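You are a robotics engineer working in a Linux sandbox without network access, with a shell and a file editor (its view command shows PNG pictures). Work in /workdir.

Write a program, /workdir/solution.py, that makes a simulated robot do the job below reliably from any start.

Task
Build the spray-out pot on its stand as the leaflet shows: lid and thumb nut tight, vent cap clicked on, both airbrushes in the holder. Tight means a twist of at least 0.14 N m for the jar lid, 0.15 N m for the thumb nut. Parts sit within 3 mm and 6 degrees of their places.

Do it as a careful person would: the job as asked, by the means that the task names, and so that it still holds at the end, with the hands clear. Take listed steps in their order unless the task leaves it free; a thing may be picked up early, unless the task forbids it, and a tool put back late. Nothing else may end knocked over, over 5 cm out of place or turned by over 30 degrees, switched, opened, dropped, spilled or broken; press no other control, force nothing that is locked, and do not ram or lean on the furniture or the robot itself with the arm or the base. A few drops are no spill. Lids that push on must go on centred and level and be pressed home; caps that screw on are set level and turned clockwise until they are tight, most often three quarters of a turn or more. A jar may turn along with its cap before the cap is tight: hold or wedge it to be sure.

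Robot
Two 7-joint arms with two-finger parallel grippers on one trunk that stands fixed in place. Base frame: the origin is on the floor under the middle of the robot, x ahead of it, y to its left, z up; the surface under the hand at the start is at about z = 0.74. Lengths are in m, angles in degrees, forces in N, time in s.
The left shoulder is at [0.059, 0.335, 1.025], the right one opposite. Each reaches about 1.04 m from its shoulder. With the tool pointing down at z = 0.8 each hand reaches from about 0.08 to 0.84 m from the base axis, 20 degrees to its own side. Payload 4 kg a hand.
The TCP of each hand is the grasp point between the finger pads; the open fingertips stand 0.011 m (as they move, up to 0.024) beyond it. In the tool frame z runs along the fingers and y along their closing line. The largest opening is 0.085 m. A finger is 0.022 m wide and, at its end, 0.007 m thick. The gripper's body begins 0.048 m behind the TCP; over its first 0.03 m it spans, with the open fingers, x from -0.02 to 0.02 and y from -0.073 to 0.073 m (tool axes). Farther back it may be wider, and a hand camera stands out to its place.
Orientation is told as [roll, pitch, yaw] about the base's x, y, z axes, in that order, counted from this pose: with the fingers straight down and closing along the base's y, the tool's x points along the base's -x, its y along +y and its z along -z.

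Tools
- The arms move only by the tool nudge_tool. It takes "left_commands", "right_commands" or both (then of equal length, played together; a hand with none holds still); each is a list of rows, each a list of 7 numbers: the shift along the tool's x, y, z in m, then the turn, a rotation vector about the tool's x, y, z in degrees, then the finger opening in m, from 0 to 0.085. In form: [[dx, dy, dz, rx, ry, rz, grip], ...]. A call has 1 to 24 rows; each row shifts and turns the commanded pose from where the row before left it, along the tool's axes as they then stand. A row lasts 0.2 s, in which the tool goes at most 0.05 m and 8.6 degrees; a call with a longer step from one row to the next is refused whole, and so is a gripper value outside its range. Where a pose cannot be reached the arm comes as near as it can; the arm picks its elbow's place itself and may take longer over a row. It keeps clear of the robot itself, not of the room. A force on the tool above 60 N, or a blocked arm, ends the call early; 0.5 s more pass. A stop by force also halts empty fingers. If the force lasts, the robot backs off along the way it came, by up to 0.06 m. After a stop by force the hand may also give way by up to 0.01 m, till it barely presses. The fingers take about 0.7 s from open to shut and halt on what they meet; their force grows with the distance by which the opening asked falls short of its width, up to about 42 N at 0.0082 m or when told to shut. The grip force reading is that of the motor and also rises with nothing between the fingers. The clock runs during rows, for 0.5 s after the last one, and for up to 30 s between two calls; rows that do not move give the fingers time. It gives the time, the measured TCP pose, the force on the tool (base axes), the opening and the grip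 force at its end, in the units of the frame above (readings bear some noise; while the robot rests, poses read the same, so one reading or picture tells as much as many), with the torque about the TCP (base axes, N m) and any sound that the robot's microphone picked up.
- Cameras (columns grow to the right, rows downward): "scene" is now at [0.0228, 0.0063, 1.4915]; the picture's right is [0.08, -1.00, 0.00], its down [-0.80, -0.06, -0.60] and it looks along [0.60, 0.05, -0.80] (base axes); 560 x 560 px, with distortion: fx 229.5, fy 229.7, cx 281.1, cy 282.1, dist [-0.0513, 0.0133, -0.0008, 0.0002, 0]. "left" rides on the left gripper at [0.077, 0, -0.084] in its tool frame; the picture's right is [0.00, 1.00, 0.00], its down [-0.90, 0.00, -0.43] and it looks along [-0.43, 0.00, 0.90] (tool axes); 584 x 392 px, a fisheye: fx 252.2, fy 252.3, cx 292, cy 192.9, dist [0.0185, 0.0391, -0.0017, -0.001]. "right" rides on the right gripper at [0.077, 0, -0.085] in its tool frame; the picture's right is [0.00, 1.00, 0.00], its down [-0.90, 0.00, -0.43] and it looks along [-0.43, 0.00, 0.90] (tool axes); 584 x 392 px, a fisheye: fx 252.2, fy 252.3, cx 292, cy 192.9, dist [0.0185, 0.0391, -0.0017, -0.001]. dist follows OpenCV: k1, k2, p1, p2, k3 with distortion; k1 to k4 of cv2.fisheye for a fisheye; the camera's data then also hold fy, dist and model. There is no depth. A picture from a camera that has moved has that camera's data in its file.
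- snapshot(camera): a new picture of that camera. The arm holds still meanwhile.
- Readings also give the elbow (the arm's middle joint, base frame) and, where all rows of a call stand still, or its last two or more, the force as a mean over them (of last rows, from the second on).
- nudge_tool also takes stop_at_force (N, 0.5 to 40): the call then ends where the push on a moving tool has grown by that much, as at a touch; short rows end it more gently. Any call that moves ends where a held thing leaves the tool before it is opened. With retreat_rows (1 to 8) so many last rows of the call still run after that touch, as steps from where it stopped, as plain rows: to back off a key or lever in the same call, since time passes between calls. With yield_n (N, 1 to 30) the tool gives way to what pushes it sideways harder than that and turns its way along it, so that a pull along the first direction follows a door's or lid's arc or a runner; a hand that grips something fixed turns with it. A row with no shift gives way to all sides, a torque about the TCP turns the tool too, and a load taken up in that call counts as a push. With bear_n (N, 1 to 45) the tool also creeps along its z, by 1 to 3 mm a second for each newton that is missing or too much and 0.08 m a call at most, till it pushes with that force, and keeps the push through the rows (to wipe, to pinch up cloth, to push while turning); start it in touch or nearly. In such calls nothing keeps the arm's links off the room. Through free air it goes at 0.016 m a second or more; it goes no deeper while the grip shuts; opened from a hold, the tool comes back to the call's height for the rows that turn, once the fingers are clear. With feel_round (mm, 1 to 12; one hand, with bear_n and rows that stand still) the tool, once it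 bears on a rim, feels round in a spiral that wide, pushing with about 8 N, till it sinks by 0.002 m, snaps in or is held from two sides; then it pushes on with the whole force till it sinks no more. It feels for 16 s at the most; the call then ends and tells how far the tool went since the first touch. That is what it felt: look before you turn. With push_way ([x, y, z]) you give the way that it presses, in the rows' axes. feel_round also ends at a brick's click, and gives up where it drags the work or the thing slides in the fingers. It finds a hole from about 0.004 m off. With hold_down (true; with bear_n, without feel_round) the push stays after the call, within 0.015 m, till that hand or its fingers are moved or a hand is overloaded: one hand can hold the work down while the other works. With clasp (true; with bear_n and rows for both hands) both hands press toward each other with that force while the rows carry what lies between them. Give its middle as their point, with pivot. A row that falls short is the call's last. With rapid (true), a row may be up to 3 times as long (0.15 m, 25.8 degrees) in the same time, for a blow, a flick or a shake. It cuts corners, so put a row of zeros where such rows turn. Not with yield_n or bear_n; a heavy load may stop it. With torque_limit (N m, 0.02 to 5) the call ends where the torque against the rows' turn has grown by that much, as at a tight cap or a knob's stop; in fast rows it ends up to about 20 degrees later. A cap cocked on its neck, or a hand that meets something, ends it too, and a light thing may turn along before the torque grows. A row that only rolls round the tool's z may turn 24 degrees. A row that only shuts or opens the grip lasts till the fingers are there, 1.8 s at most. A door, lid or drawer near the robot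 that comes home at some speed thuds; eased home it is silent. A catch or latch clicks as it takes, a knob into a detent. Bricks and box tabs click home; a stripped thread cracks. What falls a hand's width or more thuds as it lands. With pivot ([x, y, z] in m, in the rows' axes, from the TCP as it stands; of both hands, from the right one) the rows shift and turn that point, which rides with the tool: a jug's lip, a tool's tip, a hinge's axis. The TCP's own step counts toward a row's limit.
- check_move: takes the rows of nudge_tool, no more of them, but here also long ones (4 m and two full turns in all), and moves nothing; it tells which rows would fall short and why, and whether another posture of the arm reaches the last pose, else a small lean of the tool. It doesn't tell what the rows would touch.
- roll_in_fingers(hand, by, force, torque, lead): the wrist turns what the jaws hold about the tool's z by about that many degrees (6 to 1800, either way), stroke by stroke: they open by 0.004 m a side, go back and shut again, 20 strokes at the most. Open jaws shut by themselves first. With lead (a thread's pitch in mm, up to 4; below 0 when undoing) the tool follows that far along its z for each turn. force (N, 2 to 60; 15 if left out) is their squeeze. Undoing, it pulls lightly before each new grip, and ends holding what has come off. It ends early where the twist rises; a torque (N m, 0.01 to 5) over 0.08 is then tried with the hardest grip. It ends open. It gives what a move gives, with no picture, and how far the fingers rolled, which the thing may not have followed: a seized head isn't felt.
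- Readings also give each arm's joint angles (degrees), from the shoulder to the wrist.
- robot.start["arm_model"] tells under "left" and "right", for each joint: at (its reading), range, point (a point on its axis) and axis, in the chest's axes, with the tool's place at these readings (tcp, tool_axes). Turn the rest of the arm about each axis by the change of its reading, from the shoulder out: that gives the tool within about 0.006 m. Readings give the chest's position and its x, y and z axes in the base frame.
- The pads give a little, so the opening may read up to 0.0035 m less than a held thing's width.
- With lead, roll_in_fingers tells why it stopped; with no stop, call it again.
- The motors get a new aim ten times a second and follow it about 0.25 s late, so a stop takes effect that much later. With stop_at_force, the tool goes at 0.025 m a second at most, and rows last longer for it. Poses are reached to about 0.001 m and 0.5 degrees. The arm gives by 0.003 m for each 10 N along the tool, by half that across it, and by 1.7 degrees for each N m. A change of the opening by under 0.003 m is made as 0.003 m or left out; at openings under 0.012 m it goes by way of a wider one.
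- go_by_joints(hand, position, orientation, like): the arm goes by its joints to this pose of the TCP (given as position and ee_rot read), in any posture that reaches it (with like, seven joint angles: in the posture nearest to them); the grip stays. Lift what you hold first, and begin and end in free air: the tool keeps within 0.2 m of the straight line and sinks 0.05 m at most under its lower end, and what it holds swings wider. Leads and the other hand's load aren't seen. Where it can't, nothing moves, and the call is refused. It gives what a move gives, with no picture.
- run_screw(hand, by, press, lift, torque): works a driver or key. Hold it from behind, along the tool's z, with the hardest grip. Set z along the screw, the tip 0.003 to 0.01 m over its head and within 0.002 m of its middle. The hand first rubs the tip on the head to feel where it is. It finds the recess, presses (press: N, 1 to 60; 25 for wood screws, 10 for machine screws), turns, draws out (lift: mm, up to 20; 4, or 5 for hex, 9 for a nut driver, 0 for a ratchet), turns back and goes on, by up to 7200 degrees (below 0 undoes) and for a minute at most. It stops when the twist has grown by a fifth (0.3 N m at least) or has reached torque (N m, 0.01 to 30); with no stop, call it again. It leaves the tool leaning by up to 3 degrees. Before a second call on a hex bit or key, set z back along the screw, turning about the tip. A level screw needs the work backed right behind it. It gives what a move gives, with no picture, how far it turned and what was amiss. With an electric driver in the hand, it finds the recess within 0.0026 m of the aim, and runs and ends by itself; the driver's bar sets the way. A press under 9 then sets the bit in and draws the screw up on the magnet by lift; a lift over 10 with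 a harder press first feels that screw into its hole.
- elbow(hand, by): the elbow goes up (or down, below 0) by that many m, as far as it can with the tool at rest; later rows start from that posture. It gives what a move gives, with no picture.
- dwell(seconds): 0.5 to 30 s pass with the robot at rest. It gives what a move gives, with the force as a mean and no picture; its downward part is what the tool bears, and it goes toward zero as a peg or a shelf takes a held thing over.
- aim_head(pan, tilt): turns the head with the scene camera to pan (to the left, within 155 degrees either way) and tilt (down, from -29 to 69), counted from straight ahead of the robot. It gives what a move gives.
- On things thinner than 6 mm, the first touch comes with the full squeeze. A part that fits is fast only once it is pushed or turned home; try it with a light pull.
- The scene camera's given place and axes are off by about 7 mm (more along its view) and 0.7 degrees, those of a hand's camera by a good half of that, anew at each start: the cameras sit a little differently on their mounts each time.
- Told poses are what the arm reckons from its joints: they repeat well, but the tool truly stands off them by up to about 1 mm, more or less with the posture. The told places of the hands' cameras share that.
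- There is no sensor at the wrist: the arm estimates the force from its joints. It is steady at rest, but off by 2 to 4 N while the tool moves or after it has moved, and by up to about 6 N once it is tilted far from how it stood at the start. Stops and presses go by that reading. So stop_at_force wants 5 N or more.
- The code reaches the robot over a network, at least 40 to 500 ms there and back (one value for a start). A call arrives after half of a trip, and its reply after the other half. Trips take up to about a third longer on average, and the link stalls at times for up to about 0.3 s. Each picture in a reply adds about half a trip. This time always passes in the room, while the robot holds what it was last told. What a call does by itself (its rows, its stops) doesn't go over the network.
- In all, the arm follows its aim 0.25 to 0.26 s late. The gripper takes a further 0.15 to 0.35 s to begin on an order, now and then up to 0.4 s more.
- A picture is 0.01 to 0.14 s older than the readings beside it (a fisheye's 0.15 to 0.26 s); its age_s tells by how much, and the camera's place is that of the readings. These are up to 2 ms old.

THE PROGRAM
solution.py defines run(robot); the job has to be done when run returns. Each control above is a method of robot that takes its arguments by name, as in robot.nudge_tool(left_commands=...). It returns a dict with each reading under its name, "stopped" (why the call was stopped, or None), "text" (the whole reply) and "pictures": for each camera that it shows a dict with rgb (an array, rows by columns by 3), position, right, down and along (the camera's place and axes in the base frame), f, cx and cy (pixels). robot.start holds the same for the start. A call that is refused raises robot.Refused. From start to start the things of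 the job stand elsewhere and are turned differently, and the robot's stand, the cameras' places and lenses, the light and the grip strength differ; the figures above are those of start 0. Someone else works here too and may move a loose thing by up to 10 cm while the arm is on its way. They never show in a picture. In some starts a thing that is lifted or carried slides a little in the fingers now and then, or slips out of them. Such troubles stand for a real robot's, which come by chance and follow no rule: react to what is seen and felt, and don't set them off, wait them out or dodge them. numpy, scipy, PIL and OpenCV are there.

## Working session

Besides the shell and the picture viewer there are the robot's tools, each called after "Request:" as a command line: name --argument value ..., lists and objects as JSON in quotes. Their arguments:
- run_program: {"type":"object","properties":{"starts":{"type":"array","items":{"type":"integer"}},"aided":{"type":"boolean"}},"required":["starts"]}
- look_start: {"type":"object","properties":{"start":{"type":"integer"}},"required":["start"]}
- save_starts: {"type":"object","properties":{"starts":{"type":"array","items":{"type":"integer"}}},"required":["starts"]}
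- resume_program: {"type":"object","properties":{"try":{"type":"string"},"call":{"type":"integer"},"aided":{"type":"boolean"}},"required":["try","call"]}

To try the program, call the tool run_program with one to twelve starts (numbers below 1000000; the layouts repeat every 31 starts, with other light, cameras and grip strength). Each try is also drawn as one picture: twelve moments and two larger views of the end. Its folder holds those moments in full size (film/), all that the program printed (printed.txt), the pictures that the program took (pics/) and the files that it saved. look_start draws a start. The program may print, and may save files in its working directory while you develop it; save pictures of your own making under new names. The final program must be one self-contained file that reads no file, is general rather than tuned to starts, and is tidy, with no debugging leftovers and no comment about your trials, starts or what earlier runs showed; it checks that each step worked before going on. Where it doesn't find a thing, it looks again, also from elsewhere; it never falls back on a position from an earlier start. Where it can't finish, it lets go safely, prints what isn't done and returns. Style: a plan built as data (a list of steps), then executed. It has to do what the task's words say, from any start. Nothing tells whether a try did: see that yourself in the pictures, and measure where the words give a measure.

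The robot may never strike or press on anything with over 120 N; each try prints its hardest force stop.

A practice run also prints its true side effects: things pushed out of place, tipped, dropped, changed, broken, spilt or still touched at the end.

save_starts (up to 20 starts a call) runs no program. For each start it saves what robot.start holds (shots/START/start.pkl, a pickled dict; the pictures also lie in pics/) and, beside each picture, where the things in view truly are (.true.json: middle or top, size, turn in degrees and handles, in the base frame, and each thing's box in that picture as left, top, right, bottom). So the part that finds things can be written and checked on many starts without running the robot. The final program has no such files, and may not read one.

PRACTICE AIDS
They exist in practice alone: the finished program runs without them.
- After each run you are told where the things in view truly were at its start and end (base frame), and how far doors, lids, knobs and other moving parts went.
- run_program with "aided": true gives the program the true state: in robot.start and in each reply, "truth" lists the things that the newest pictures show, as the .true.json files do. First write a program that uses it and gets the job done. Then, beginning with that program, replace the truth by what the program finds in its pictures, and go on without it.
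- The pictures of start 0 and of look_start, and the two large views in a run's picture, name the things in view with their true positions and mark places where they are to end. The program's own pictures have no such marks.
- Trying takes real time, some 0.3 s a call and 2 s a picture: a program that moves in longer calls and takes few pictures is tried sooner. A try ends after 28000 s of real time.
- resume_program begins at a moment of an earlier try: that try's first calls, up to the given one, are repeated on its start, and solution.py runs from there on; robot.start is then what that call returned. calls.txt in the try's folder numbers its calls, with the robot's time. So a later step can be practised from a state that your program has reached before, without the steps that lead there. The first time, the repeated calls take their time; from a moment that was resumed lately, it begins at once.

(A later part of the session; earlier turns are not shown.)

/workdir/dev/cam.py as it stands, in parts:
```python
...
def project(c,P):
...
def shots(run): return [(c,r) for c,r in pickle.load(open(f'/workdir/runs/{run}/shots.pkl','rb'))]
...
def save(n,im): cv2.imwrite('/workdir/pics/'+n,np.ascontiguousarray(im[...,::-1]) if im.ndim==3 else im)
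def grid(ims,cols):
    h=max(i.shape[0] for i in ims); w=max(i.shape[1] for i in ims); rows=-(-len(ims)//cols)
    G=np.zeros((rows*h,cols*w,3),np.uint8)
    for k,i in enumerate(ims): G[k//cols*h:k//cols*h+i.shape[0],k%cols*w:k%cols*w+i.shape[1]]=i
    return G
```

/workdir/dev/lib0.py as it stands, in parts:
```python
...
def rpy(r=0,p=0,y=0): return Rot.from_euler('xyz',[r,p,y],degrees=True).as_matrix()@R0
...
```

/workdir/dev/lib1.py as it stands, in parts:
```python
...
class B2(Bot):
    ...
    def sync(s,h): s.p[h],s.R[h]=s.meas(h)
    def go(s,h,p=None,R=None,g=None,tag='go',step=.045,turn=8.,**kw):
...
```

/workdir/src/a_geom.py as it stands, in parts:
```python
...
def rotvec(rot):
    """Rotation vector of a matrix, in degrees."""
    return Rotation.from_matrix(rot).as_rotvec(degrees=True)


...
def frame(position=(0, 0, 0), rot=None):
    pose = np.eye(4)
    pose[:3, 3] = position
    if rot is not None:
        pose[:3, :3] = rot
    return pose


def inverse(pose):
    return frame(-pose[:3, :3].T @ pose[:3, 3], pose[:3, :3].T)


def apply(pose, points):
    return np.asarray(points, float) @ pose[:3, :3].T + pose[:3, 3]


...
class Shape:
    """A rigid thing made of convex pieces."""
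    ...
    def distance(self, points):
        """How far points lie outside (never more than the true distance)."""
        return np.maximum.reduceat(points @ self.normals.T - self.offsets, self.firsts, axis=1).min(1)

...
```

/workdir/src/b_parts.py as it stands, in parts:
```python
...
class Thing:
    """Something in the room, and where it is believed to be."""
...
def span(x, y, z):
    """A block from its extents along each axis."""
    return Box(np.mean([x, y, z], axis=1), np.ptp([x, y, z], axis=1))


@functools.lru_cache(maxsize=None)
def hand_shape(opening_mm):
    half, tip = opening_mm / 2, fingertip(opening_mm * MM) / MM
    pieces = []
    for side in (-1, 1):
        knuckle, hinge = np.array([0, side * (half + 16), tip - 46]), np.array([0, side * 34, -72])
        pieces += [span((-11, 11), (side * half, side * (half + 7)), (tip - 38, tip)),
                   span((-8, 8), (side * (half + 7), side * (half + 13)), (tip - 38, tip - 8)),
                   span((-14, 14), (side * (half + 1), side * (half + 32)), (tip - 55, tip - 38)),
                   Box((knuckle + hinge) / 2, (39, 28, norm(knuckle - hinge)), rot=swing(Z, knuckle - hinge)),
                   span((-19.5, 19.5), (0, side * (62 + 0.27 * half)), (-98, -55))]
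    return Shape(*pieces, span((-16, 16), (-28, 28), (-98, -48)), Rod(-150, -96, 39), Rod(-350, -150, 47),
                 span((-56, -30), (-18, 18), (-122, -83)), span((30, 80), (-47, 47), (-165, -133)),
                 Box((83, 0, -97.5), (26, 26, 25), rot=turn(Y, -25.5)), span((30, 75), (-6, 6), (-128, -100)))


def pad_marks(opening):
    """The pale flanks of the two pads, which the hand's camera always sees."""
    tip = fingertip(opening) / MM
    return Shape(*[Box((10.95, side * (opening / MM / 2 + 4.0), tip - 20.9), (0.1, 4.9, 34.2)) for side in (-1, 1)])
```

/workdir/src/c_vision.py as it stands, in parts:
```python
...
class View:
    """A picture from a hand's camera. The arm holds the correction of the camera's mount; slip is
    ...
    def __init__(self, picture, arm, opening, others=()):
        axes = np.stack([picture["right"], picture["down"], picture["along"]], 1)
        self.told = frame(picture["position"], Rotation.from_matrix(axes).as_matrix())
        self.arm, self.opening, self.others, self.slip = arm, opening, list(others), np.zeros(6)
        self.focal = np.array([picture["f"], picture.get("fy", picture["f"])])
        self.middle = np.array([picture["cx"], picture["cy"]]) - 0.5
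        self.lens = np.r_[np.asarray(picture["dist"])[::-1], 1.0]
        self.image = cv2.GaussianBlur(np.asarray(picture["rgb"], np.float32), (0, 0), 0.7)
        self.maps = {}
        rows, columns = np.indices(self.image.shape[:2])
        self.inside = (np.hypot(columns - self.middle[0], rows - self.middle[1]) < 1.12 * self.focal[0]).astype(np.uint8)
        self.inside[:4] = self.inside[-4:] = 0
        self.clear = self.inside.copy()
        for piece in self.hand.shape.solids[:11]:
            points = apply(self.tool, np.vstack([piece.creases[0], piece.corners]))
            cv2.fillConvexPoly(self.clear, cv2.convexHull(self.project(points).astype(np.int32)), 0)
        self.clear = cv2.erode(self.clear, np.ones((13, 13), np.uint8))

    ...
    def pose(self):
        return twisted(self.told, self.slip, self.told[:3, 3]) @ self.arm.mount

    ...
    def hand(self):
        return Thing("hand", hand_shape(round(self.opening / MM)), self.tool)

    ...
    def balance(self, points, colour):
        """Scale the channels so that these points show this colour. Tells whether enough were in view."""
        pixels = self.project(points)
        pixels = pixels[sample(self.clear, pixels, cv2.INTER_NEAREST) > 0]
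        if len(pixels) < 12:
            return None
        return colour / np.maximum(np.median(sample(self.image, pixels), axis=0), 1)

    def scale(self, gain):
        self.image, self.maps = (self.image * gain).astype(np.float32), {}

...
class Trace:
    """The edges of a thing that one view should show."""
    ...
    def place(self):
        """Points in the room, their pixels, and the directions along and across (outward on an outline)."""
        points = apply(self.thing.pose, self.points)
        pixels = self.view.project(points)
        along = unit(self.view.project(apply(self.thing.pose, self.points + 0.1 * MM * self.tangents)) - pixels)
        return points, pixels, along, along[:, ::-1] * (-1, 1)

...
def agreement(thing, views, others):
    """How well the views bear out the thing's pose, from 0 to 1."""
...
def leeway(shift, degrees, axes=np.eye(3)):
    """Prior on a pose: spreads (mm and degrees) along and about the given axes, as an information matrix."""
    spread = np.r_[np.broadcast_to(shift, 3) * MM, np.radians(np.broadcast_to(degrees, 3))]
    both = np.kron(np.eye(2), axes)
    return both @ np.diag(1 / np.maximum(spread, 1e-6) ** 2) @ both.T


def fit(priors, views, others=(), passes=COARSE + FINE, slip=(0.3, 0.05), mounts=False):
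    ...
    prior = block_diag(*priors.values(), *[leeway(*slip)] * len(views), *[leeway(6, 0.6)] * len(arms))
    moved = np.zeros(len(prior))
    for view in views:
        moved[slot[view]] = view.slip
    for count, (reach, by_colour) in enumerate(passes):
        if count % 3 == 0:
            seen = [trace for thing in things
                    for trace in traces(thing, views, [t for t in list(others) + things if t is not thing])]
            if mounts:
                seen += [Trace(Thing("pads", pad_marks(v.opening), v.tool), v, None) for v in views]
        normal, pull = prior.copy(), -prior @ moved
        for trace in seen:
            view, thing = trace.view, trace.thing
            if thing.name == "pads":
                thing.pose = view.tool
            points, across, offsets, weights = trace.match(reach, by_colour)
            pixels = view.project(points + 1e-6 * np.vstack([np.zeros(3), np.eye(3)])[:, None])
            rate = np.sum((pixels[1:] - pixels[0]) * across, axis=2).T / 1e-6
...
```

View /workdir/pics/sv7.png

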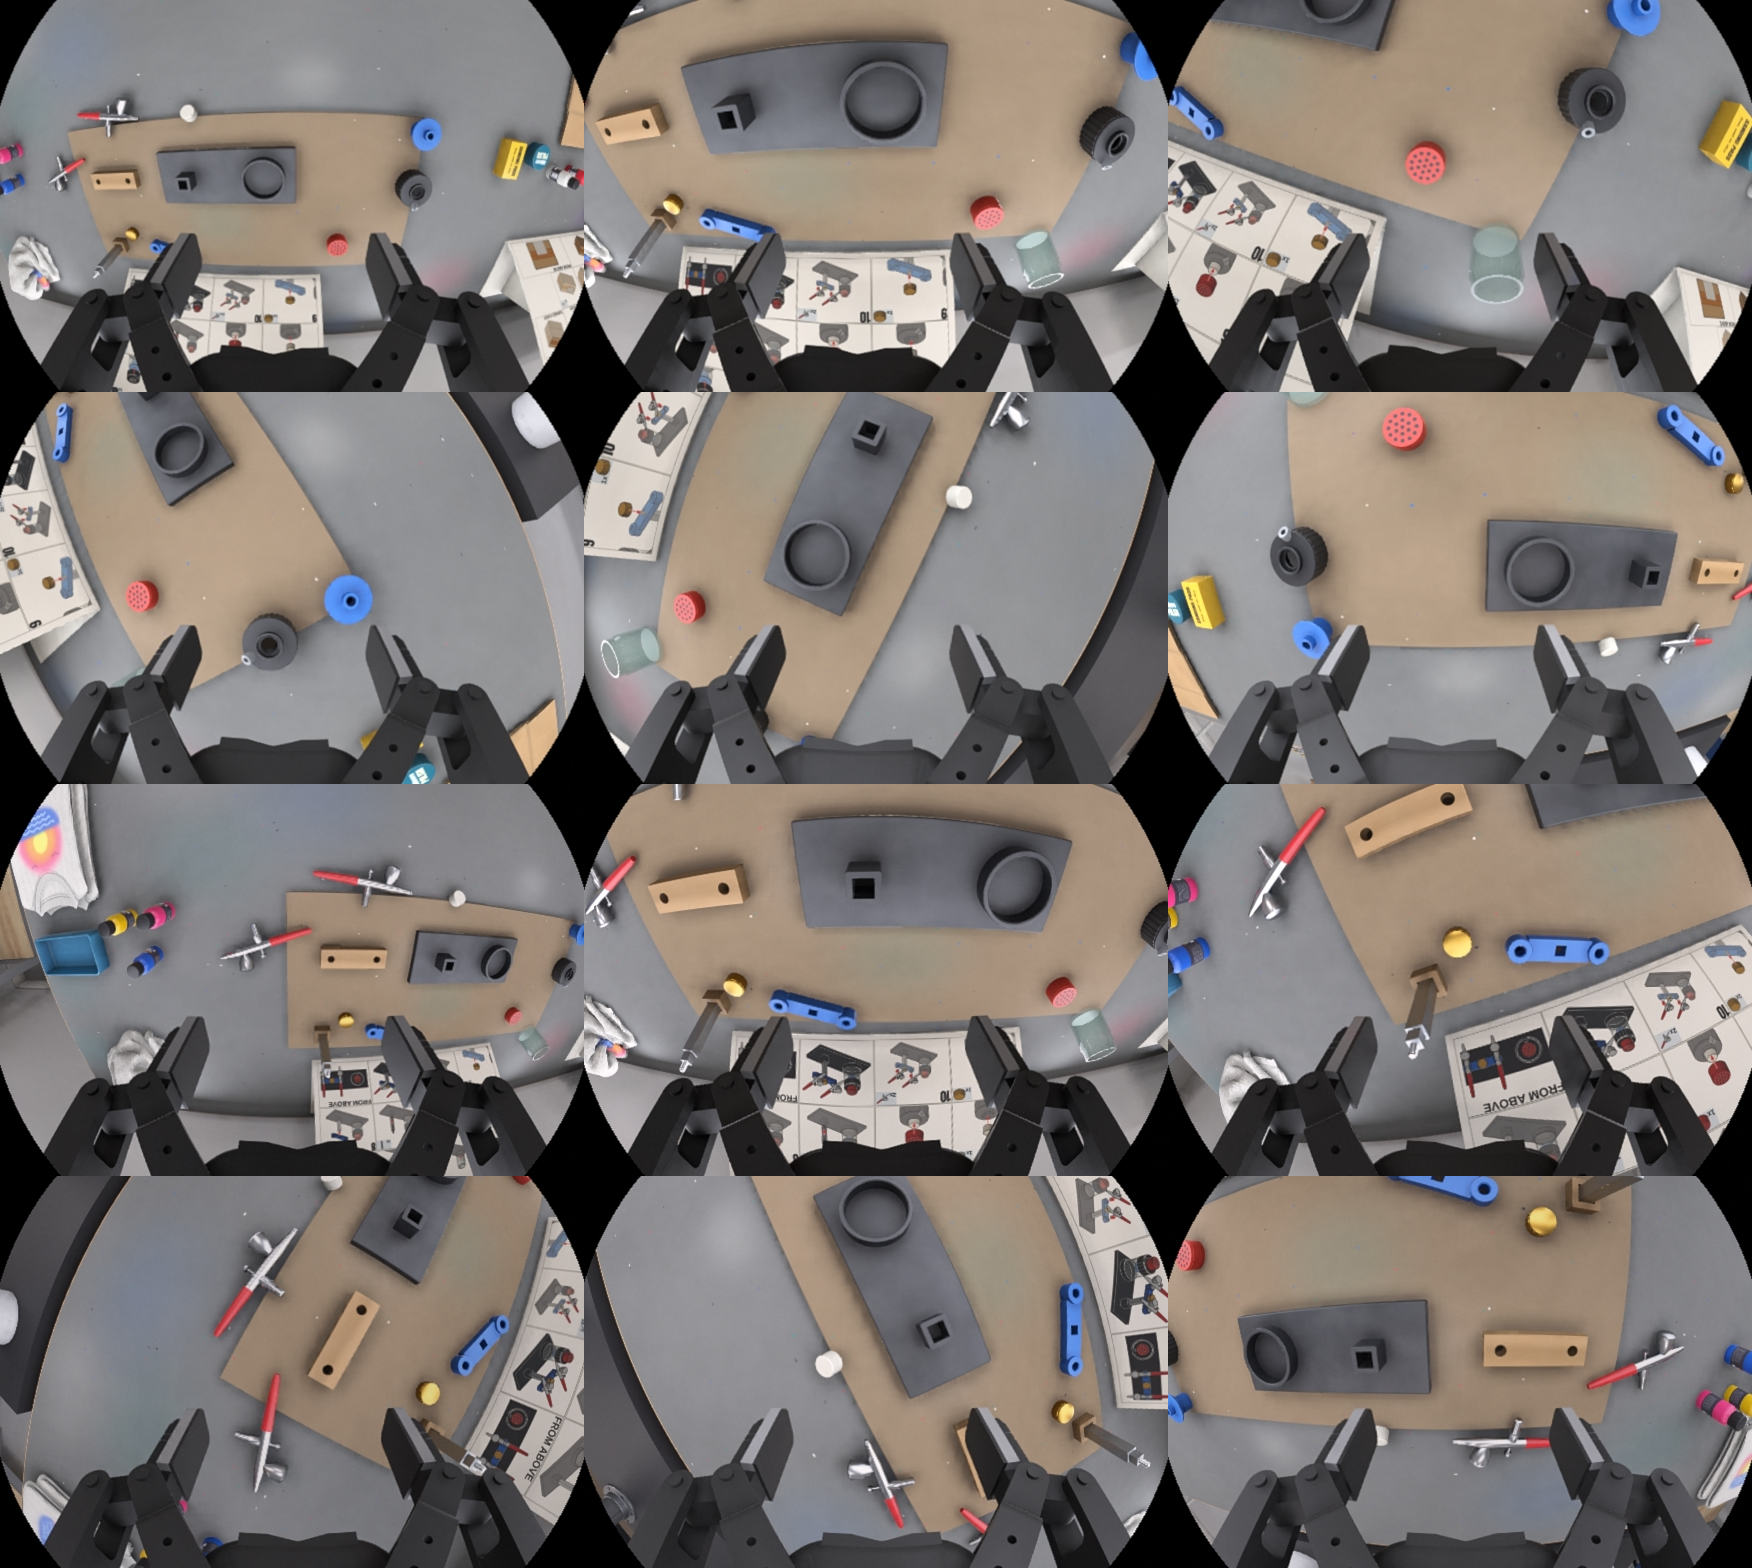

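```bash
cd /workdir/dev && cat > h.py <<'EOF'
import os; os.environ['OMP_NUM_THREADS']='1'; os.environ['OPENBLAS_NUM_THREADS']='1'
import glob, time, sys, pickle
import cam as C
for _f in sorted(glob.glob('/workdir/src/*.py')): exec(compile(open(_f).read(),_f,'exec'))
np.set_printoptions(precision=4,suppress=True,linewidth=170)
class FakeArm:
    def __init__(s,name): s.name=name; s.mount=np.eye(4)
def load(run):
    S=C.shots(run); arms={h:FakeArm(h) for h in HANDS}; T={}
    for c,r in S:
        for t in r.get('truth',[]): T[(t['name'],tuple(np.round(t['centre'],2)))]=t
    V=[View(r['pictures'][c],arms[c],r['state'][c+'_opening'] if 'state' in r else .085) for c,r in S]
    return S,V,arms,list(T.values())
def draw(view,things,others=(),scale=2,box=None,pads=False):
    im=cv2.resize(np.clip(view.image,0,255).astype(np.uint8),None,fx=scale,fy=scale,interpolation=cv2.INTER_CUBIC)
    trs=[Trace(t,view,[o for o in list(others)+list(things) if o is not t]) for t in things]
    if pads: trs.append(Trace(Thing('pads',pad_marks(view.opening),view.tool),view,None))
    for tr in trs:
        if not len(tr.points): continue
        _,px,_,ac=tr.place()
        for p,a,o in zip((px+.5)*scale-.5,ac,tr.outline):
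            cv2.circle(im,(int(p[0]*16),int(p[1]*16)),10,(0,255,0) if o else (255,0,255),-1,cv2.LINE_AA,4)
    return im
def crop(view,thing,others=(),size=300,extra=(),margin=1.25):
    px=view.project(thing.corners); c=(px.min(0)+px.max(0))/2; w=max(np.ptp(px,axis=0).max()*margin,30); sc=size/w
    M=np.array([[sc,0,size/2-c[0]*sc],[0,sc,size/2-c[1]*sc]])
    im=cv2.warpAffine(np.clip(view.image,0,255).astype(np.uint8),M,(size,size),flags=cv2.INTER_CUBIC)
    for t in [thing,*extra]:
        tr=Trace(t,view,[o for o in others if o is not t])
        if len(tr.points):
            _,px,_,ac=tr.place()
            for p,o in zip(px*sc+M[:,2],tr.outline): cv2.circle(im,(int(p[0]*16),int(p[1]*16)),12,(0,255,0) if o else (255,0,255),-1,cv2.LINE_AA,4)
    return im
EOF
cat > t1.py <<'EOF'
from h import *
for s in (7,0,13,15):
    S,V,arms,T=load(f'008_start{s}')
    for (c,r),v in list(zip(S,V))[::3]:
        st=r['state']; tcp=frame(st[c+'_position'],Rotation.from_euler('xyz',st[c+'_ee_rot'],degrees=True).as_matrix()@DOWN)
        M=inverse(CAMERA)@inverse(tcp)@v.told
        print(s,c,M[:3,3]*1000,rotvec(M[:3,:3]))
EOF
python3 t1.py
```

```text
7 left [ 0.0657  0.2927 -0.2662] [0.0901 0.0322 0.0537]
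7 left [ 0.0607  0.0909 -0.3711] [-0.08    0.1736 -0.0914]
7 right [-0.333   0.0011  0.8134] [0.0725 0.032  0.0697]
7 right [0.7945 0.9505 0.309 ] [ 0.0828 -0.0478 -0.0099]
0 left [-0.2366  0.4054  0.0811] [-0.1012  0.1397  0.0764]
0 left [-0.2361 -0.3463 -0.0357] [-0.1622 -0.0777  0.038 ]
0 right [-0.0134 -0.0818  0.404 ] [-0.0888  0.1609  0.1499]
0 right [-0.0222  0.2146  0.1306] [0.1068 0.1807 0.0954]
13 left [ 0.5826  0.2349 -0.2549] [-0.0529  0.0107 -0.1491]
13 left [ 0.1825  0.1908 -0.071 ] [-0.0211  0.0121 -0.0292]
13 right [ 0.0204 -0.631   0.7744] [-0.0224  0.0499 -0.0008]
13 right [0.037  0.8108 0.1371] [-0.032   0.0329 -0.0298]
15 left [ 0.5806  0.2645 -0.0945] [-0.0116  0.0614 -0.0093]
15 left [ 0.0154 -0.205  -0.5283] [-0.0372  0.0042  0.0717]
15 right [-0.3284  0.341   0.3459] [-0.0225  0.0737  0.0707]
15 right [0.0705 0.6802 0.9985] [ 0.0321 -0.1969  0.006 ]
```

```bash
cd /workdir/dev && cat > e7.py <<'EOF'
def run(robot):
    b=B2(robot);h='left'
    robot.go_by_joints(hand=h,position=[.42,.36,1.02],orientation=[0,0,45],like=[-25,20,-30,100,10,65,120]); b.last=robot.dwell(seconds=1); b.sync(h)
    for p,R,st in (([.5,.2,1.0],rpy(),.045),([.6,.1,.95],rpy(0,0,40),.045),([.6,.1,.93],rpy(0,0,40),.01),([.603,.1,.93],rpy(0,0,40),.01)):
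        b.go(h,p,R,step=st); b.p[h]=np.array(p);b.R[h]=R
        print('go',np.round((np.array(b.last[h+'_position'])-p)*1000,1),b.last[h+'_ee_rot'])
        for i in range(2):
            c=robot.snapshot(camera=h)['pictures'][h]; print(' cam',np.round((c['position']-R@[.077,0,-.085]-p)*1000,1),c['age_s'],end='')
            r=robot.dwell(seconds=.5); print(' dw',np.round((np.array(r[h+'_position'])-p)*1000,1),r[h+'_ee_rot'])
EOF
cat lib0.py lib1.py e7.py > ../solution.py
```

```text
(no output)
```

Request:
run_program --starts '[7]' --aided true

```text
start 7: the program ran to its end; ended at 21 s after 22 calls; force stops 0; side effects: none; picture: runs/009_start7/film.png
truly, at the start (base frame, m): jar middle [0.763, 0.38, 0.778], turned 152.0 degrees; splash guard middle [0.489, 0.401, 0.765], turned -38.0 degrees; vent filter middle [0.462, 0.054, 0.752], turned 114.0 degrees; square post middle [0.708, -0.15, 0.8], turned -90.0 degrees; holder bar middle [0.717, -0.022, 0.754], turned 70.0 degrees; red-handled airbrush middle [0.452, -0.102, 0.751], turned 39.0 degrees; red-handled airbrush middle [0.542, -0.243, 0.75], turned 35.0 degrees; jar lid middle [0.583, 0.401, 0.763], turned 92.0 degrees; vent cap middle [0.691, 0.282, 0.756], turned 60.0 degrees; thumb nut middle [0.679, -0.11, 0.753], turned 113.0 degrees; pot stand middle [0.563, 0.1, 0.765], turned -90.0 degrees; pot board middle [0.608, 0.1, 0.751], turned -90.0 degrees; ink middle [0.488, -0.395, 0.777], turned -90.0 degrees; fixative middle [0.558, -0.43, 0.777], turned -90.0 degrees; pot leaflet middle [0.872, 0.049, 0.873], turned -89.0 degrees; thinner middle [0.493, -0.465, 0.777], turned -90.0 degrees
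truly, at the end (base frame, m): jar middle [0.763, 0.38, 0.778], turned 152.0 degrees; splash guard middle [0.489, 0.401, 0.765], turned -38.0 degrees; vent filter middle [0.462, 0.054, 0.752], turned 114.0 degrees; square post middle [0.708, -0.15, 0.8], turned -90.0 degrees; holder bar middle [0.717, -0.022, 0.754], turned 70.0 degrees; red-handled airbrush middle [0.452, -0.102, 0.751], turned 39.0 degrees; red-handled airbrush middle [0.542, -0.243, 0.75], turned 35.0 degrees; jar lid middle [0.583, 0.401, 0.763], turned 92.0 degrees; vent cap middle [0.691, 0.282, 0.756], turned 60.0 degrees; thumb nut middle [0.679, -0.11, 0.753], turned 113.0 degrees; pot stand middle [0.563, 0.1, 0.765], turned -90.0 degrees; pot board middle [0.608, 0.1, 0.751], turned -90.0 degrees; pot leaflet middle [0.872, 0.049, 0.873], turned -89.0 degrees; ink middle [0.488, -0.395, 0.777], turned -90.0 degrees; fixative middle [0.558, -0.43, 0.777], turned -90.0 degrees; thinner middle [0.493, -0.465, 0.777], turned -90.0 degrees
go [-0.5  0.9 -0.1] [0.3, -0.1, 0.2]
 cam [-0.3  0.6 -0.2] 0.231 dw [-0.4  0.9  0. ] [0.3, -0.1, 0.2]
 cam [-0.3  0.5 -0.1] 0.245 dw [-0.4  1.   0. ] [0.3, -0.1, 0.2]
go [ 0.   0.8 -0.5] [0.2, -0.1, 40.1]
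 cam [ 0.3  1.2 -0.5] 0.245 dw [0.  1.2 0. ] [0.0, -0.2, 39.9]
 cam [ 0.1  1.5 -0.3] 0.252 dw [ 0.   1.3 -0.1] [0.0, -0.2, 39.9]
go [0.6 0.4 0.4] [0.0, -0.2, 39.9]
 cam [ 0.6  0.6 -0. ] 0.243 dw [ 0.5  0.4 -0.1] [0.0, -0.2, 39.9]
 cam [ 0.6  0.7 -0.2] 0.24 dw [0.5 0.4 0. ] [0.0, -0.2, 39.9]
go [ 0.5  0.  -0.5] [0.1, -0.1, 39.9]
 cam [ 0.6  0.2 -0.7] 0.223 dw [0.6 0.1 0. ] [0.0, -0.2, 39.9]
 cam [ 0.6  0.2 -0.2] 0.25 dw [ 0.6  0.  -0.1] [0.0, -0.2, 39.9]
```

```bash
cd /workdir/dev && cat > t2.py <<'EOF'
from h import *
for s in (7,0,13,15):
    S,V,arms,T=load(f'008_start{s}')
    st=[np.array(t['centre']) for t in T if t['name']=='pot stand'][0]; st[2]=.746
    board=Thing('board',BOARD,frame(st+[.003,-.002,0])); stand=Thing('stand',STAND,board.pose.copy())
    g=np.stack(np.meshgrid(np.linspace(-.08,.17,14),np.linspace(-.29,.29,30),[0]),-1).reshape(-1,3); g=g[STAND.distance(g)>.02]
    for v in V: v.scale(v.balance(apply(board.pose,g),WOOD_COLOUR))
    t=time.process_time()
    fit({board:leeway((20,20,3),(.01,.01,3)),stand:leeway((20,20,3),(.01,.01,3))},V,passes=[(14,True)]*3+COARSE+FINE,mounts=True)
    print(s,'time',time.process_time()-t)
    for th in (board,stand): print(th.name,(th.pose[:3,3]-st)*1000,rotvec(th.pose[:3,:3]),agreement(th,V,[o for o in (board,stand) if o is not th]))
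    for a in arms.values(): print(a.name,a.mount[:3,3]*1000,rotvec(a.mount[:3,:3]))
    print('slip',np.std([v.slip[:3] for v in V],0)*1000,np.degrees(np.std([v.slip[3:] for v in V],0)))
    if s==7: C.save('o.png',C.grid([draw(V[i],[board,stand],pads=True,scale=1.6) for i in (1,4,7,11)],2))
EOF
python3 t2.py
```

```text
7 time 0.844552435
board [-1.9913  0.4066  2.5234] [-0.0021 -0.0006  0.4553] 0.7612584028819263
stand [-1.843   0.6237  1.7793] [-0.0022  0.0014  0.4108] 0.7887990865527759
left [-0.9398  2.2539 -2.823 ] [ 0.7528  0.3693 -0.0039]
right [ 1.0577 -1.2181  0.3128] [-1.1456 -0.2923 -0.203 ]
slip [0.8248 0.5718 0.1853] [0.0597 0.0646 0.0253]
0 time 0.695426973
board [ 3. -2.  0.] [0. 0. 0.] 0.0
stand [ 3. -2. -0.] [ 0. -0. -0.] 0.0
left [-0.4144  4.6947 -2.6548] [-0.0253  0.5084 -0.3415]
right [ 1.4218 -0.5592 -0.8755] [ 0.2994 -0.022  -0.1564]
slip [0. 0. 0.] [0. 0. 0.]
13 time 0.905824897
board [ 0.4141 -0.5552  0.0966] [ 0.0002  0.0049 -0.2546] 0.536856812739272
stand [ 0.3773 -0.227   0.2895] [ 0.0003  0.0009 -0.3693] 0.5924545805357612
left [ 0.0921 -1.6985  3.4153] [ 0.6503 -0.3464  0.3176]
right [ 0.457   1.4408 -0.5268] [ 0.5683 -0.3688 -0.4479]
slip [0.766  0.5254 0.2252] [0.0322 0.0539 0.0599]
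15 time 0.8682536120000002
board [ 0.2384 -0.6093  0.9957] [ 0.0081 -0.0029 -0.6089] 0.6919594965663404
stand [-0.1099 -0.6939  0.939 ] [ 0.0021  0.0001 -0.4976] 0.7409410578703318
left [-1.4594  0.6204 -1.6818] [ 0.3669  0.603  -0.5234]
right [1.9086 0.8457 0.61  ] [0.5963 0.3205 0.3397]
slip [0.7328 1.0137 0.2991] [0.0603 0.0666 0.0802]
```

View /workdir/pics/o.png

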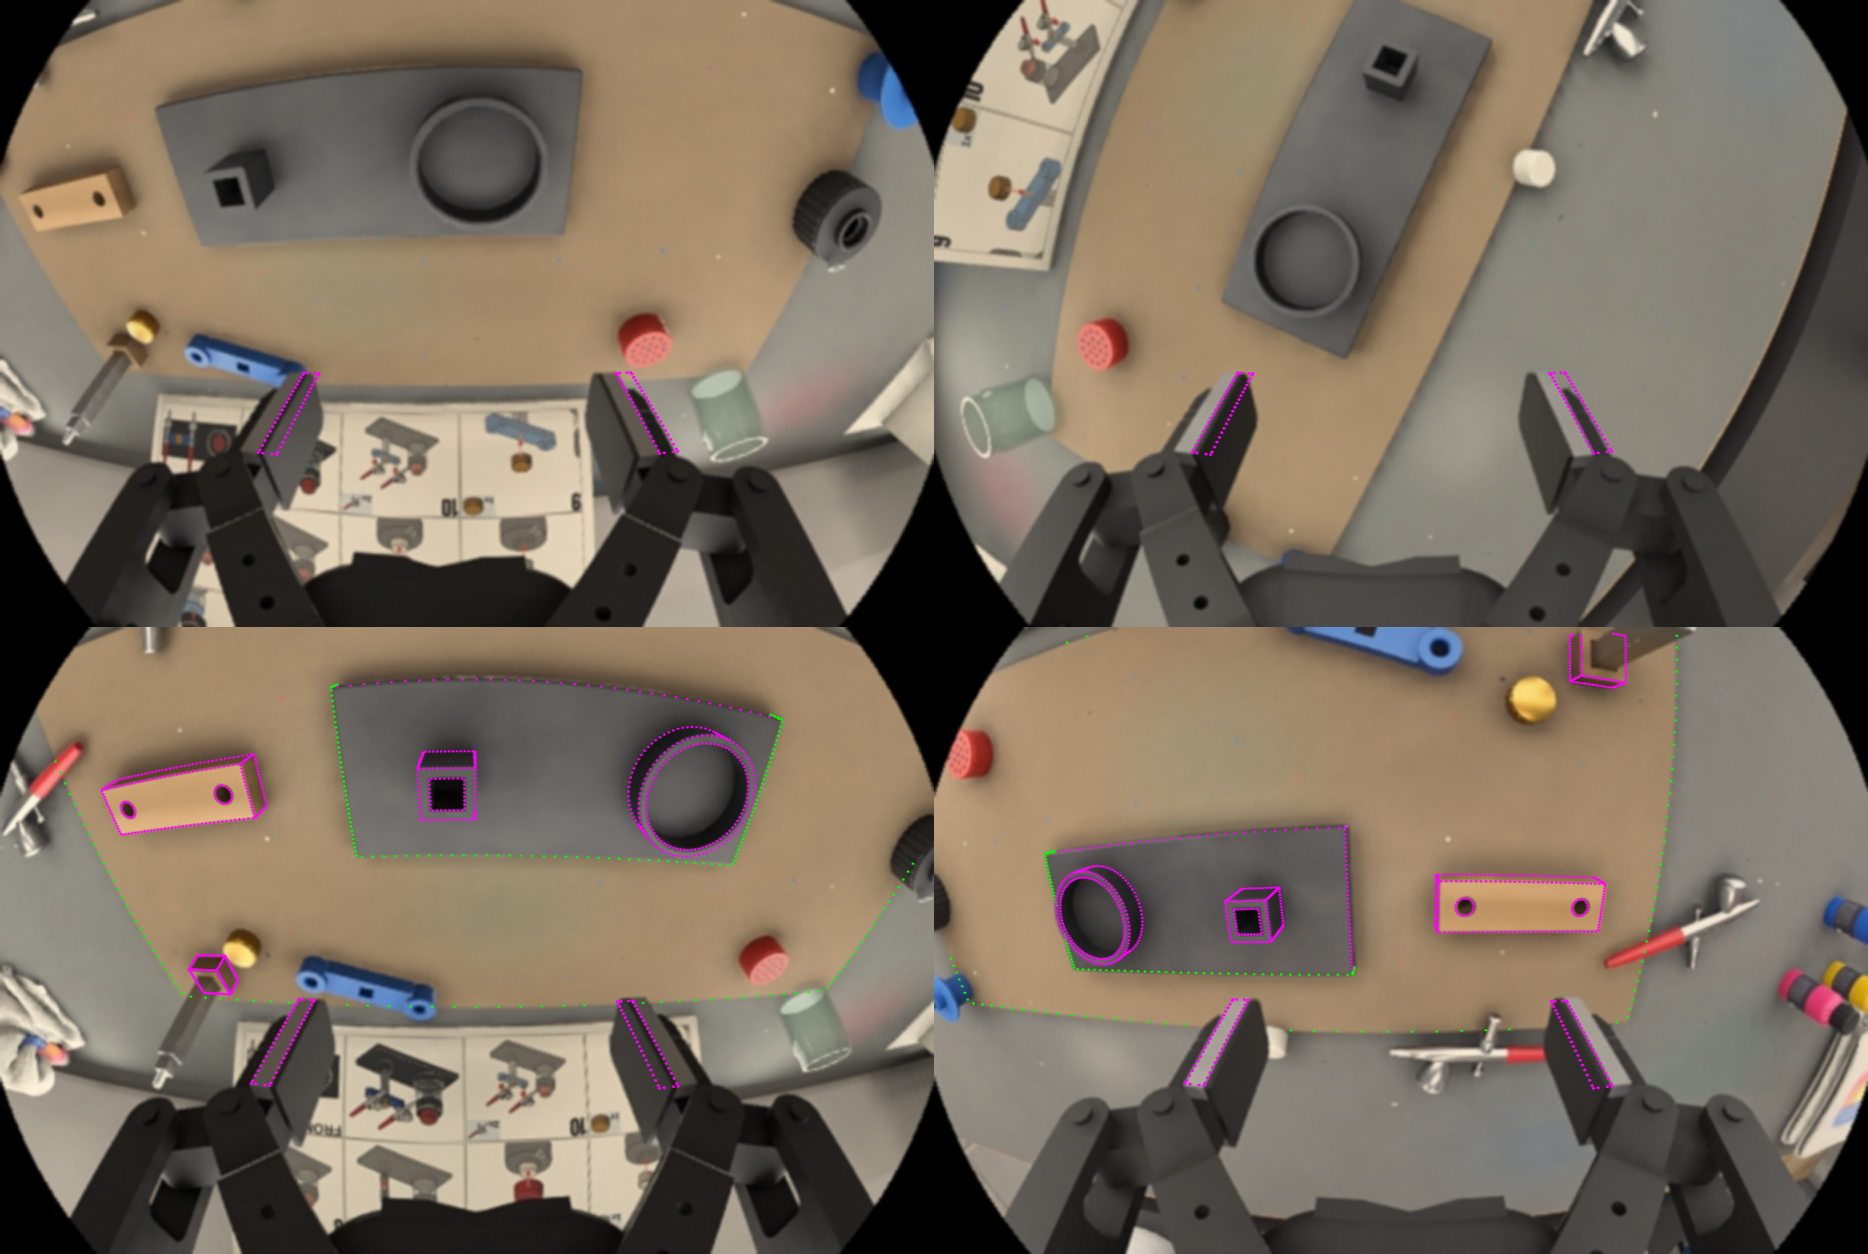

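```bash
cd /workdir && python3 - <<'EOF'
p='src/b_parts.py'; s=open(p).read()
s=s.replace('''def hand_shape(opening_mm):
    half, tip''','''def jaws_shape(opening_mm):
    half, tip''')
s=s.replace('''    return Shape(*pieces, span((-16, 16), (-28, 28), (-98, -48)), Rod(-150, -96, 39), Rod(-350, -150, 47),
''','''    return Shape(*pieces, span((-16, 16), (-28, 28), (-98, -48)))


@functools.lru_cache(maxsize=None)
def hand_shape(opening_mm):
    return Shape(*jaws_shape(opening_mm).pieces, Rod(-150, -96, 39), Rod(-350, -150, 47),
''')
open(p,'w').write(s)
p='src/c_vision.py'; s=open(p).read()
s=s.replace('self.hand.shape.solids[:11]','self.hand.shape.solids').replace('Thing("hand", hand_shape(','Thing("hand", jaws_shape(')
s=s.replace("            if mounts:\n                seen +=","            if mounts == 'pads':\n                seen +=")
open(p,'w').write(s)
EOF
cd dev; sed -i 's/^    if s==7: C.save.*/    IM+=[draw(V[i],[],pads=True,scale=5)[220*5:300*5,a*5:(a+65)*5] for i in (5,11) for a in (150,365)]/; s/^for s in/IM=[]\nfor s in/' t2.py; echo "C.save('o.png',C.grid(IM,4))" >> t2.py; python3 t2.py
```

```text
7 time 0.8130450389999999
board [-0.5021 -0.3234  0.7352] [ 0.0023  0.0063 -0.0423] 0.7784718782679277
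stand [-0.3444  0.023   0.9158] [ 0.001   0.0005 -0.0826] 0.7844495573178337
left [ 6.5787  1.035  -2.3197] [ 0.1938 -0.6263  0.3869]
right [-0.5701  1.7452  2.7259] [-0.5478 -0.3647  0.3324]
slip [0.5115 0.4249 0.354 ] [0.0485 0.0882 0.0358]
0 time 0.8068950410000002
board [0.7201 0.6624 0.1197] [ 0.0125 -0.0018 -0.0606] 0.731684944122959
stand [0.543  0.5878 0.4139] [ 0.0056 -0.0017 -0.0928] 0.7768676612912377
left [ 2.13    3.7986 -6.2133] [ 0.1406  0.4613 -0.0576]
right [ 1.5075 -0.2793 -1.4343] [ 0.3428 -0.054  -0.2196]
slip [0.2398 0.2974 0.3838] [0.0265 0.0547 0.0437]
13 time 0.7216039030000001
board [ 0.1731 -0.5989  0.3158] [ 0.0015  0.0042 -0.0195] 0.7815574377848682
stand [ 0.1402 -0.3465  0.253 ] [-0.0011  0.002  -0.0415] 0.7795339211795322
left [ 0.9932 -5.3139  2.2917] [ 0.1544 -0.295   0.0374]
right [ 1.7597 -1.7775 -7.7928] [ 0.2395 -0.7577 -0.1305]
slip [0.2897 0.4244 0.1574] [0.0436 0.0364 0.0534]
15 time 0.7316771330000003
board [0.0067 0.0078 0.5704] [-0.0011  0.0017  0.0549] 0.7827631662372471
stand [-0.0311  0.2041  0.8017] [ 0.0031 -0.0007  0.0571] 0.8141996511022781
left [ 4.6285  0.4059 -1.6605] [ 0.2534  0.1782 -0.3749]
right [6.9047 0.1482 0.4397] [ 0.4026  0.0579 -0.3959]
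slip [0.2145 0.2784 0.3202] [0.0478 0.039  0.0634]
```

View /workdir/pics/o.png

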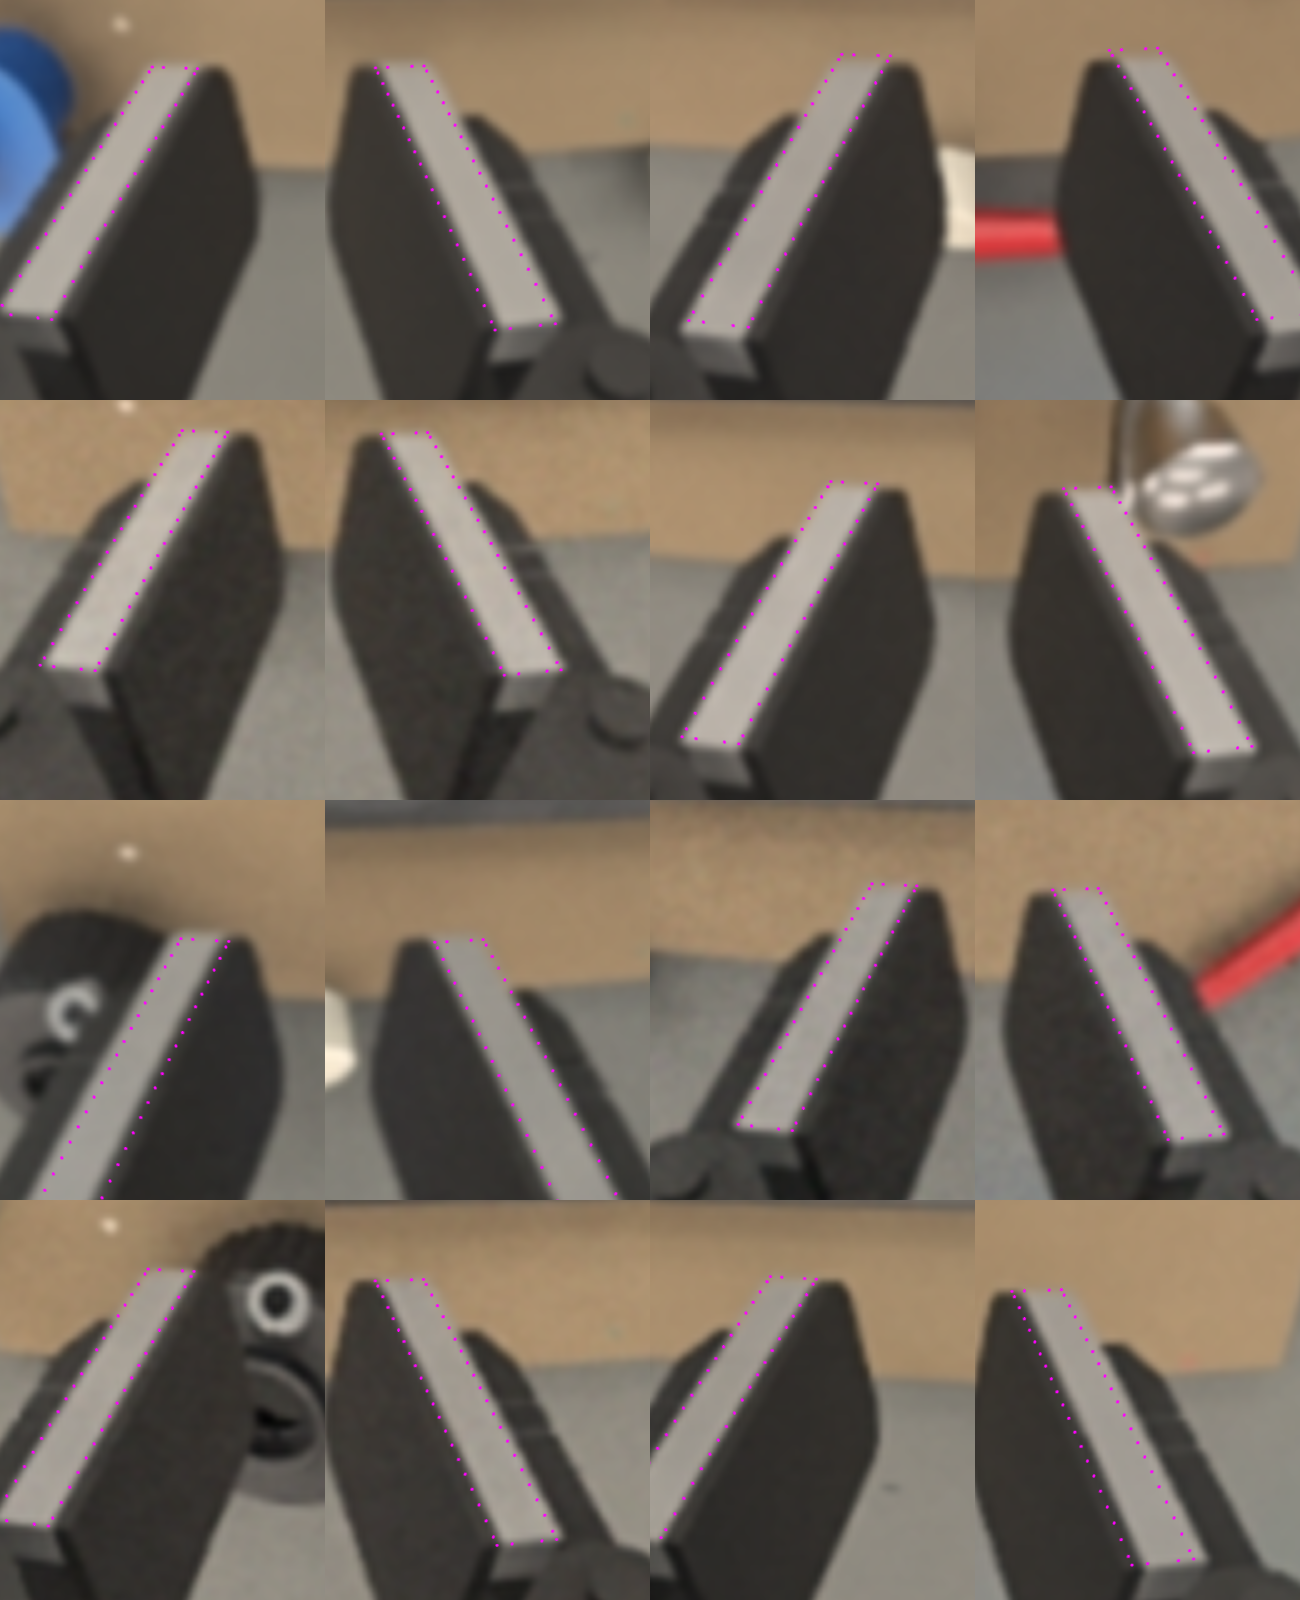

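```bash
cd /workdir/dev && cat > t2.py <<'EOF'
from h import *
D=[]
for s in (7,0,13,15):
    S,V,arms,T=load(f'008_start{s}')
    st=[np.array(t['centre']) for t in T if t['name']=='pot stand'][0]; st[2]=.746
    board=Thing('board',BOARD,frame(st+[.003,-.002,0])); stand=Thing('stand',STAND,board.pose.copy())
    g=np.stack(np.meshgrid(np.linspace(-.08,.17,14),np.linspace(-.29,.29,30),[0]),-1).reshape(-1,3); g=g[STAND.distance(g)>.02]
    for v in V: v.scale(v.balance(apply(board.pose,g),WOOD_COLOUR))
    P={board:leeway((20,20,3),(.01,.01,3)),stand:leeway((20,20,3),(.01,.01,3))}
    fit(P,V,passes=[(14,True)]*3+COARSE+FINE,mounts=True)
    m0={a:a.mount.copy() for a in arms.values()}
    fit(P,V,passes=FINE[2:],mounts='pads')
    for th in (board,stand): print(th.name,(th.pose[:3,3]-st)*1000,rotvec(th.pose[:3,:3]),agreement(th,V,[o for o in (board,stand) if o is not th]))
    for a in arms.values():
        d=CAMERA@a.mount@inverse(CAMERA@m0[a]); D.append(np.r_[d[:3,3]*1000,rotvec(d[:3,:3])]); print(a.name,D[-1])
    print('slip',np.std([v.slip[:3] for v in V],0)*1000,np.degrees(np.std([v.slip[3:] for v in V],0)),np.mean([v.slip[:3] for v in V[:6]],0)*1000)
print(np.mean(D,0),np.std(D,0))
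EOF
python3 t2.py
```

```text
board [-0.354  -0.2478  0.115 ] [ 0.0089  0.014  -0.0787] 0.778568766668905
stand [-0.2066  0.0256  0.3764] [ 0.0019  0.0008 -0.1197] 0.7841259818271986
left [-0.4418 -0.3102  0.1989 -0.026   0.0531  0.0363]
right [-0.3812 -0.1389  1.0167 -0.0343  0.0756  0.0321]
slip [0.4976 0.471  0.4976] [0.0448 0.0904 0.0387] [-0.1669 -0.1614 -0.2947]
board [ 0.7761  0.6944 -0.1292] [ 0.0262 -0.0034 -0.0852] 0.7320903363360175
stand [0.5966 0.5763 0.1662] [ 0.011  -0.0032 -0.1196] 0.7770540186391725
left [ 0.0007 -0.2523  0.0234 -0.0213 -0.0023  0.0148]
right [-0.033  -0.0712  0.4902 -0.0172  0.0059  0.0308]
slip [0.2514 0.3052 0.4203] [0.0277 0.0545 0.0438] [-0.0765  0.0526 -0.1185]
board [ 0.1884 -0.429   0.0335] [0.0057 0.0103 0.0116] 0.7792875766204642
stand [ 0.1478 -0.2347  0.0271] [-0.0024  0.0041 -0.005 ] 0.7805423204341867
left [-0.5105  0.5094 -0.1198  0.0018  0.0842 -0.0375]
right [-0.4027 -0.0239  0.6649 -0.0182  0.0613 -0.0378]
slip [0.426  0.3993 0.3221] [0.0418 0.0447 0.0569] [-0.0273 -0.0681 -0.2626]
board [ 0.1179 -0.0391 -0.0512] [0.0017 0.0053 0.0044] 0.7816951690986097
stand [0.0663 0.0992 0.2414] [ 0.0064 -0.0014  0.0106] 0.8130676227729122
left [-0.2935 -0.2828  0.3256 -0.0278  0.0238  0.0528]
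right [-0.6244 -0.5052  0.8664 -0.0403  0.0791  0.0481]
slip [0.3088 0.3162 0.3831] [0.0477 0.044  0.066 ] [-0.0172 -0.0799 -0.1612]
[-0.3358 -0.1344  0.4333 -0.0229  0.0476  0.0175] [0.2056 0.2817 0.3751 0.0119 0.0319 0.0336]
```

```bash
cd /workdir/dev && cat > t3.py <<'EOF'
from h import *
for c in HANDS:
  D=[]
  for s in range(34):
    st=pickle.load(open(f'../shots/{s}/start.pkl','rb'))
    p=st['pictures'][c]; told=frame(p['position'],Rotation.from_matrix(np.stack([p['right'],p['down'],p['along']],1)).as_matrix())
    tcp=frame(st[c+'_position'],Rotation.from_euler('xyz',st[c+'_ee_rot'],degrees=True).as_matrix()@DOWN)
    M=inverse(tcp)@told; D.append(np.r_[M[:3,3]*1000,rotvec(CAMERA[:3,:3].T@M[:3,:3]),p['f'],p['cx'],p['cy']])
  print(c,np.mean(D,0),np.std(D,0))
print(st['arm_model']['left'])
print(st.keys())
EOF
python3 t3.py
```

```text
left [ 76.9253  -0.0432 -85.1541  -0.0045  -0.0004   0.0159 252.2    292.     192.9   ] [0.4584 0.27   0.2727 0.0571 0.0597 0.0688 0.     0.     0.    ]
right [ 76.8831   0.0139 -84.6338  -0.0028   0.006    0.0127 252.2    292.     192.9   ] [0.2309 0.2622 0.1432 0.0563 0.0568 0.0686 0.     0.     0.    ]
{'at': [29.95, 25.13, 52.26, 76.88, -19.46, 87.2, -159.42], 'range': [[-175.0, 175.0], [-126.0, 126.0], [-175.0, 175.0], [2.0, 145.0], [-175.0, 175.0], [-117.0, 117.0], [-175.0, 175.0]], 'point': [[0.06, 0.33, -0.1284], [0.0627, 0.3347, 0.0], [0.1433, 0.2956, 0.1905], [0.2227, 0.2453, 0.3788], [0.4197, 0.3126, 0.3667], [0.5189, 0.3494, 0.3617], [0.5189, 0.3499, 0.1942]], 'axis': [[0.0, 0.0, -1.0], [0.4992, 0.8665, 0.0], [0.3679, -0.212, 0.9054], [-0.3148, 0.8878, 0.3358], [0.9356, 0.3497, -0.0476], [-0.35, 0.9368, 0.0032], [0.0, 0.0034, -1.0]], 'slides': [False, False, False, False, False, False, False], 'tcp': [0.5189, 0.3503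, 0.0522], 'tool_axes': [[-1.0, 0.0015, 0.0], [0.0015, 1.0, 0.0034], [0.0, 0.0034, -1.0]]}
dict_keys(['stopped', 'text', 'time', 'left_position', 'left_ee_rot', 'left_wrist_force', 'left_torque', 'left_opening', 'left_grip_force', 'left_joint angles', 'left_elbow', 'right_position', 'right_ee_rot', 'right_wrist_force', 'right_torque', 'right_opening', 'right_grip_force', 'right_joint angles', 'right_elbow', 'chest position', 'chest axes', 'head pan, tilt', 'pictures', 'arm_model'])
```

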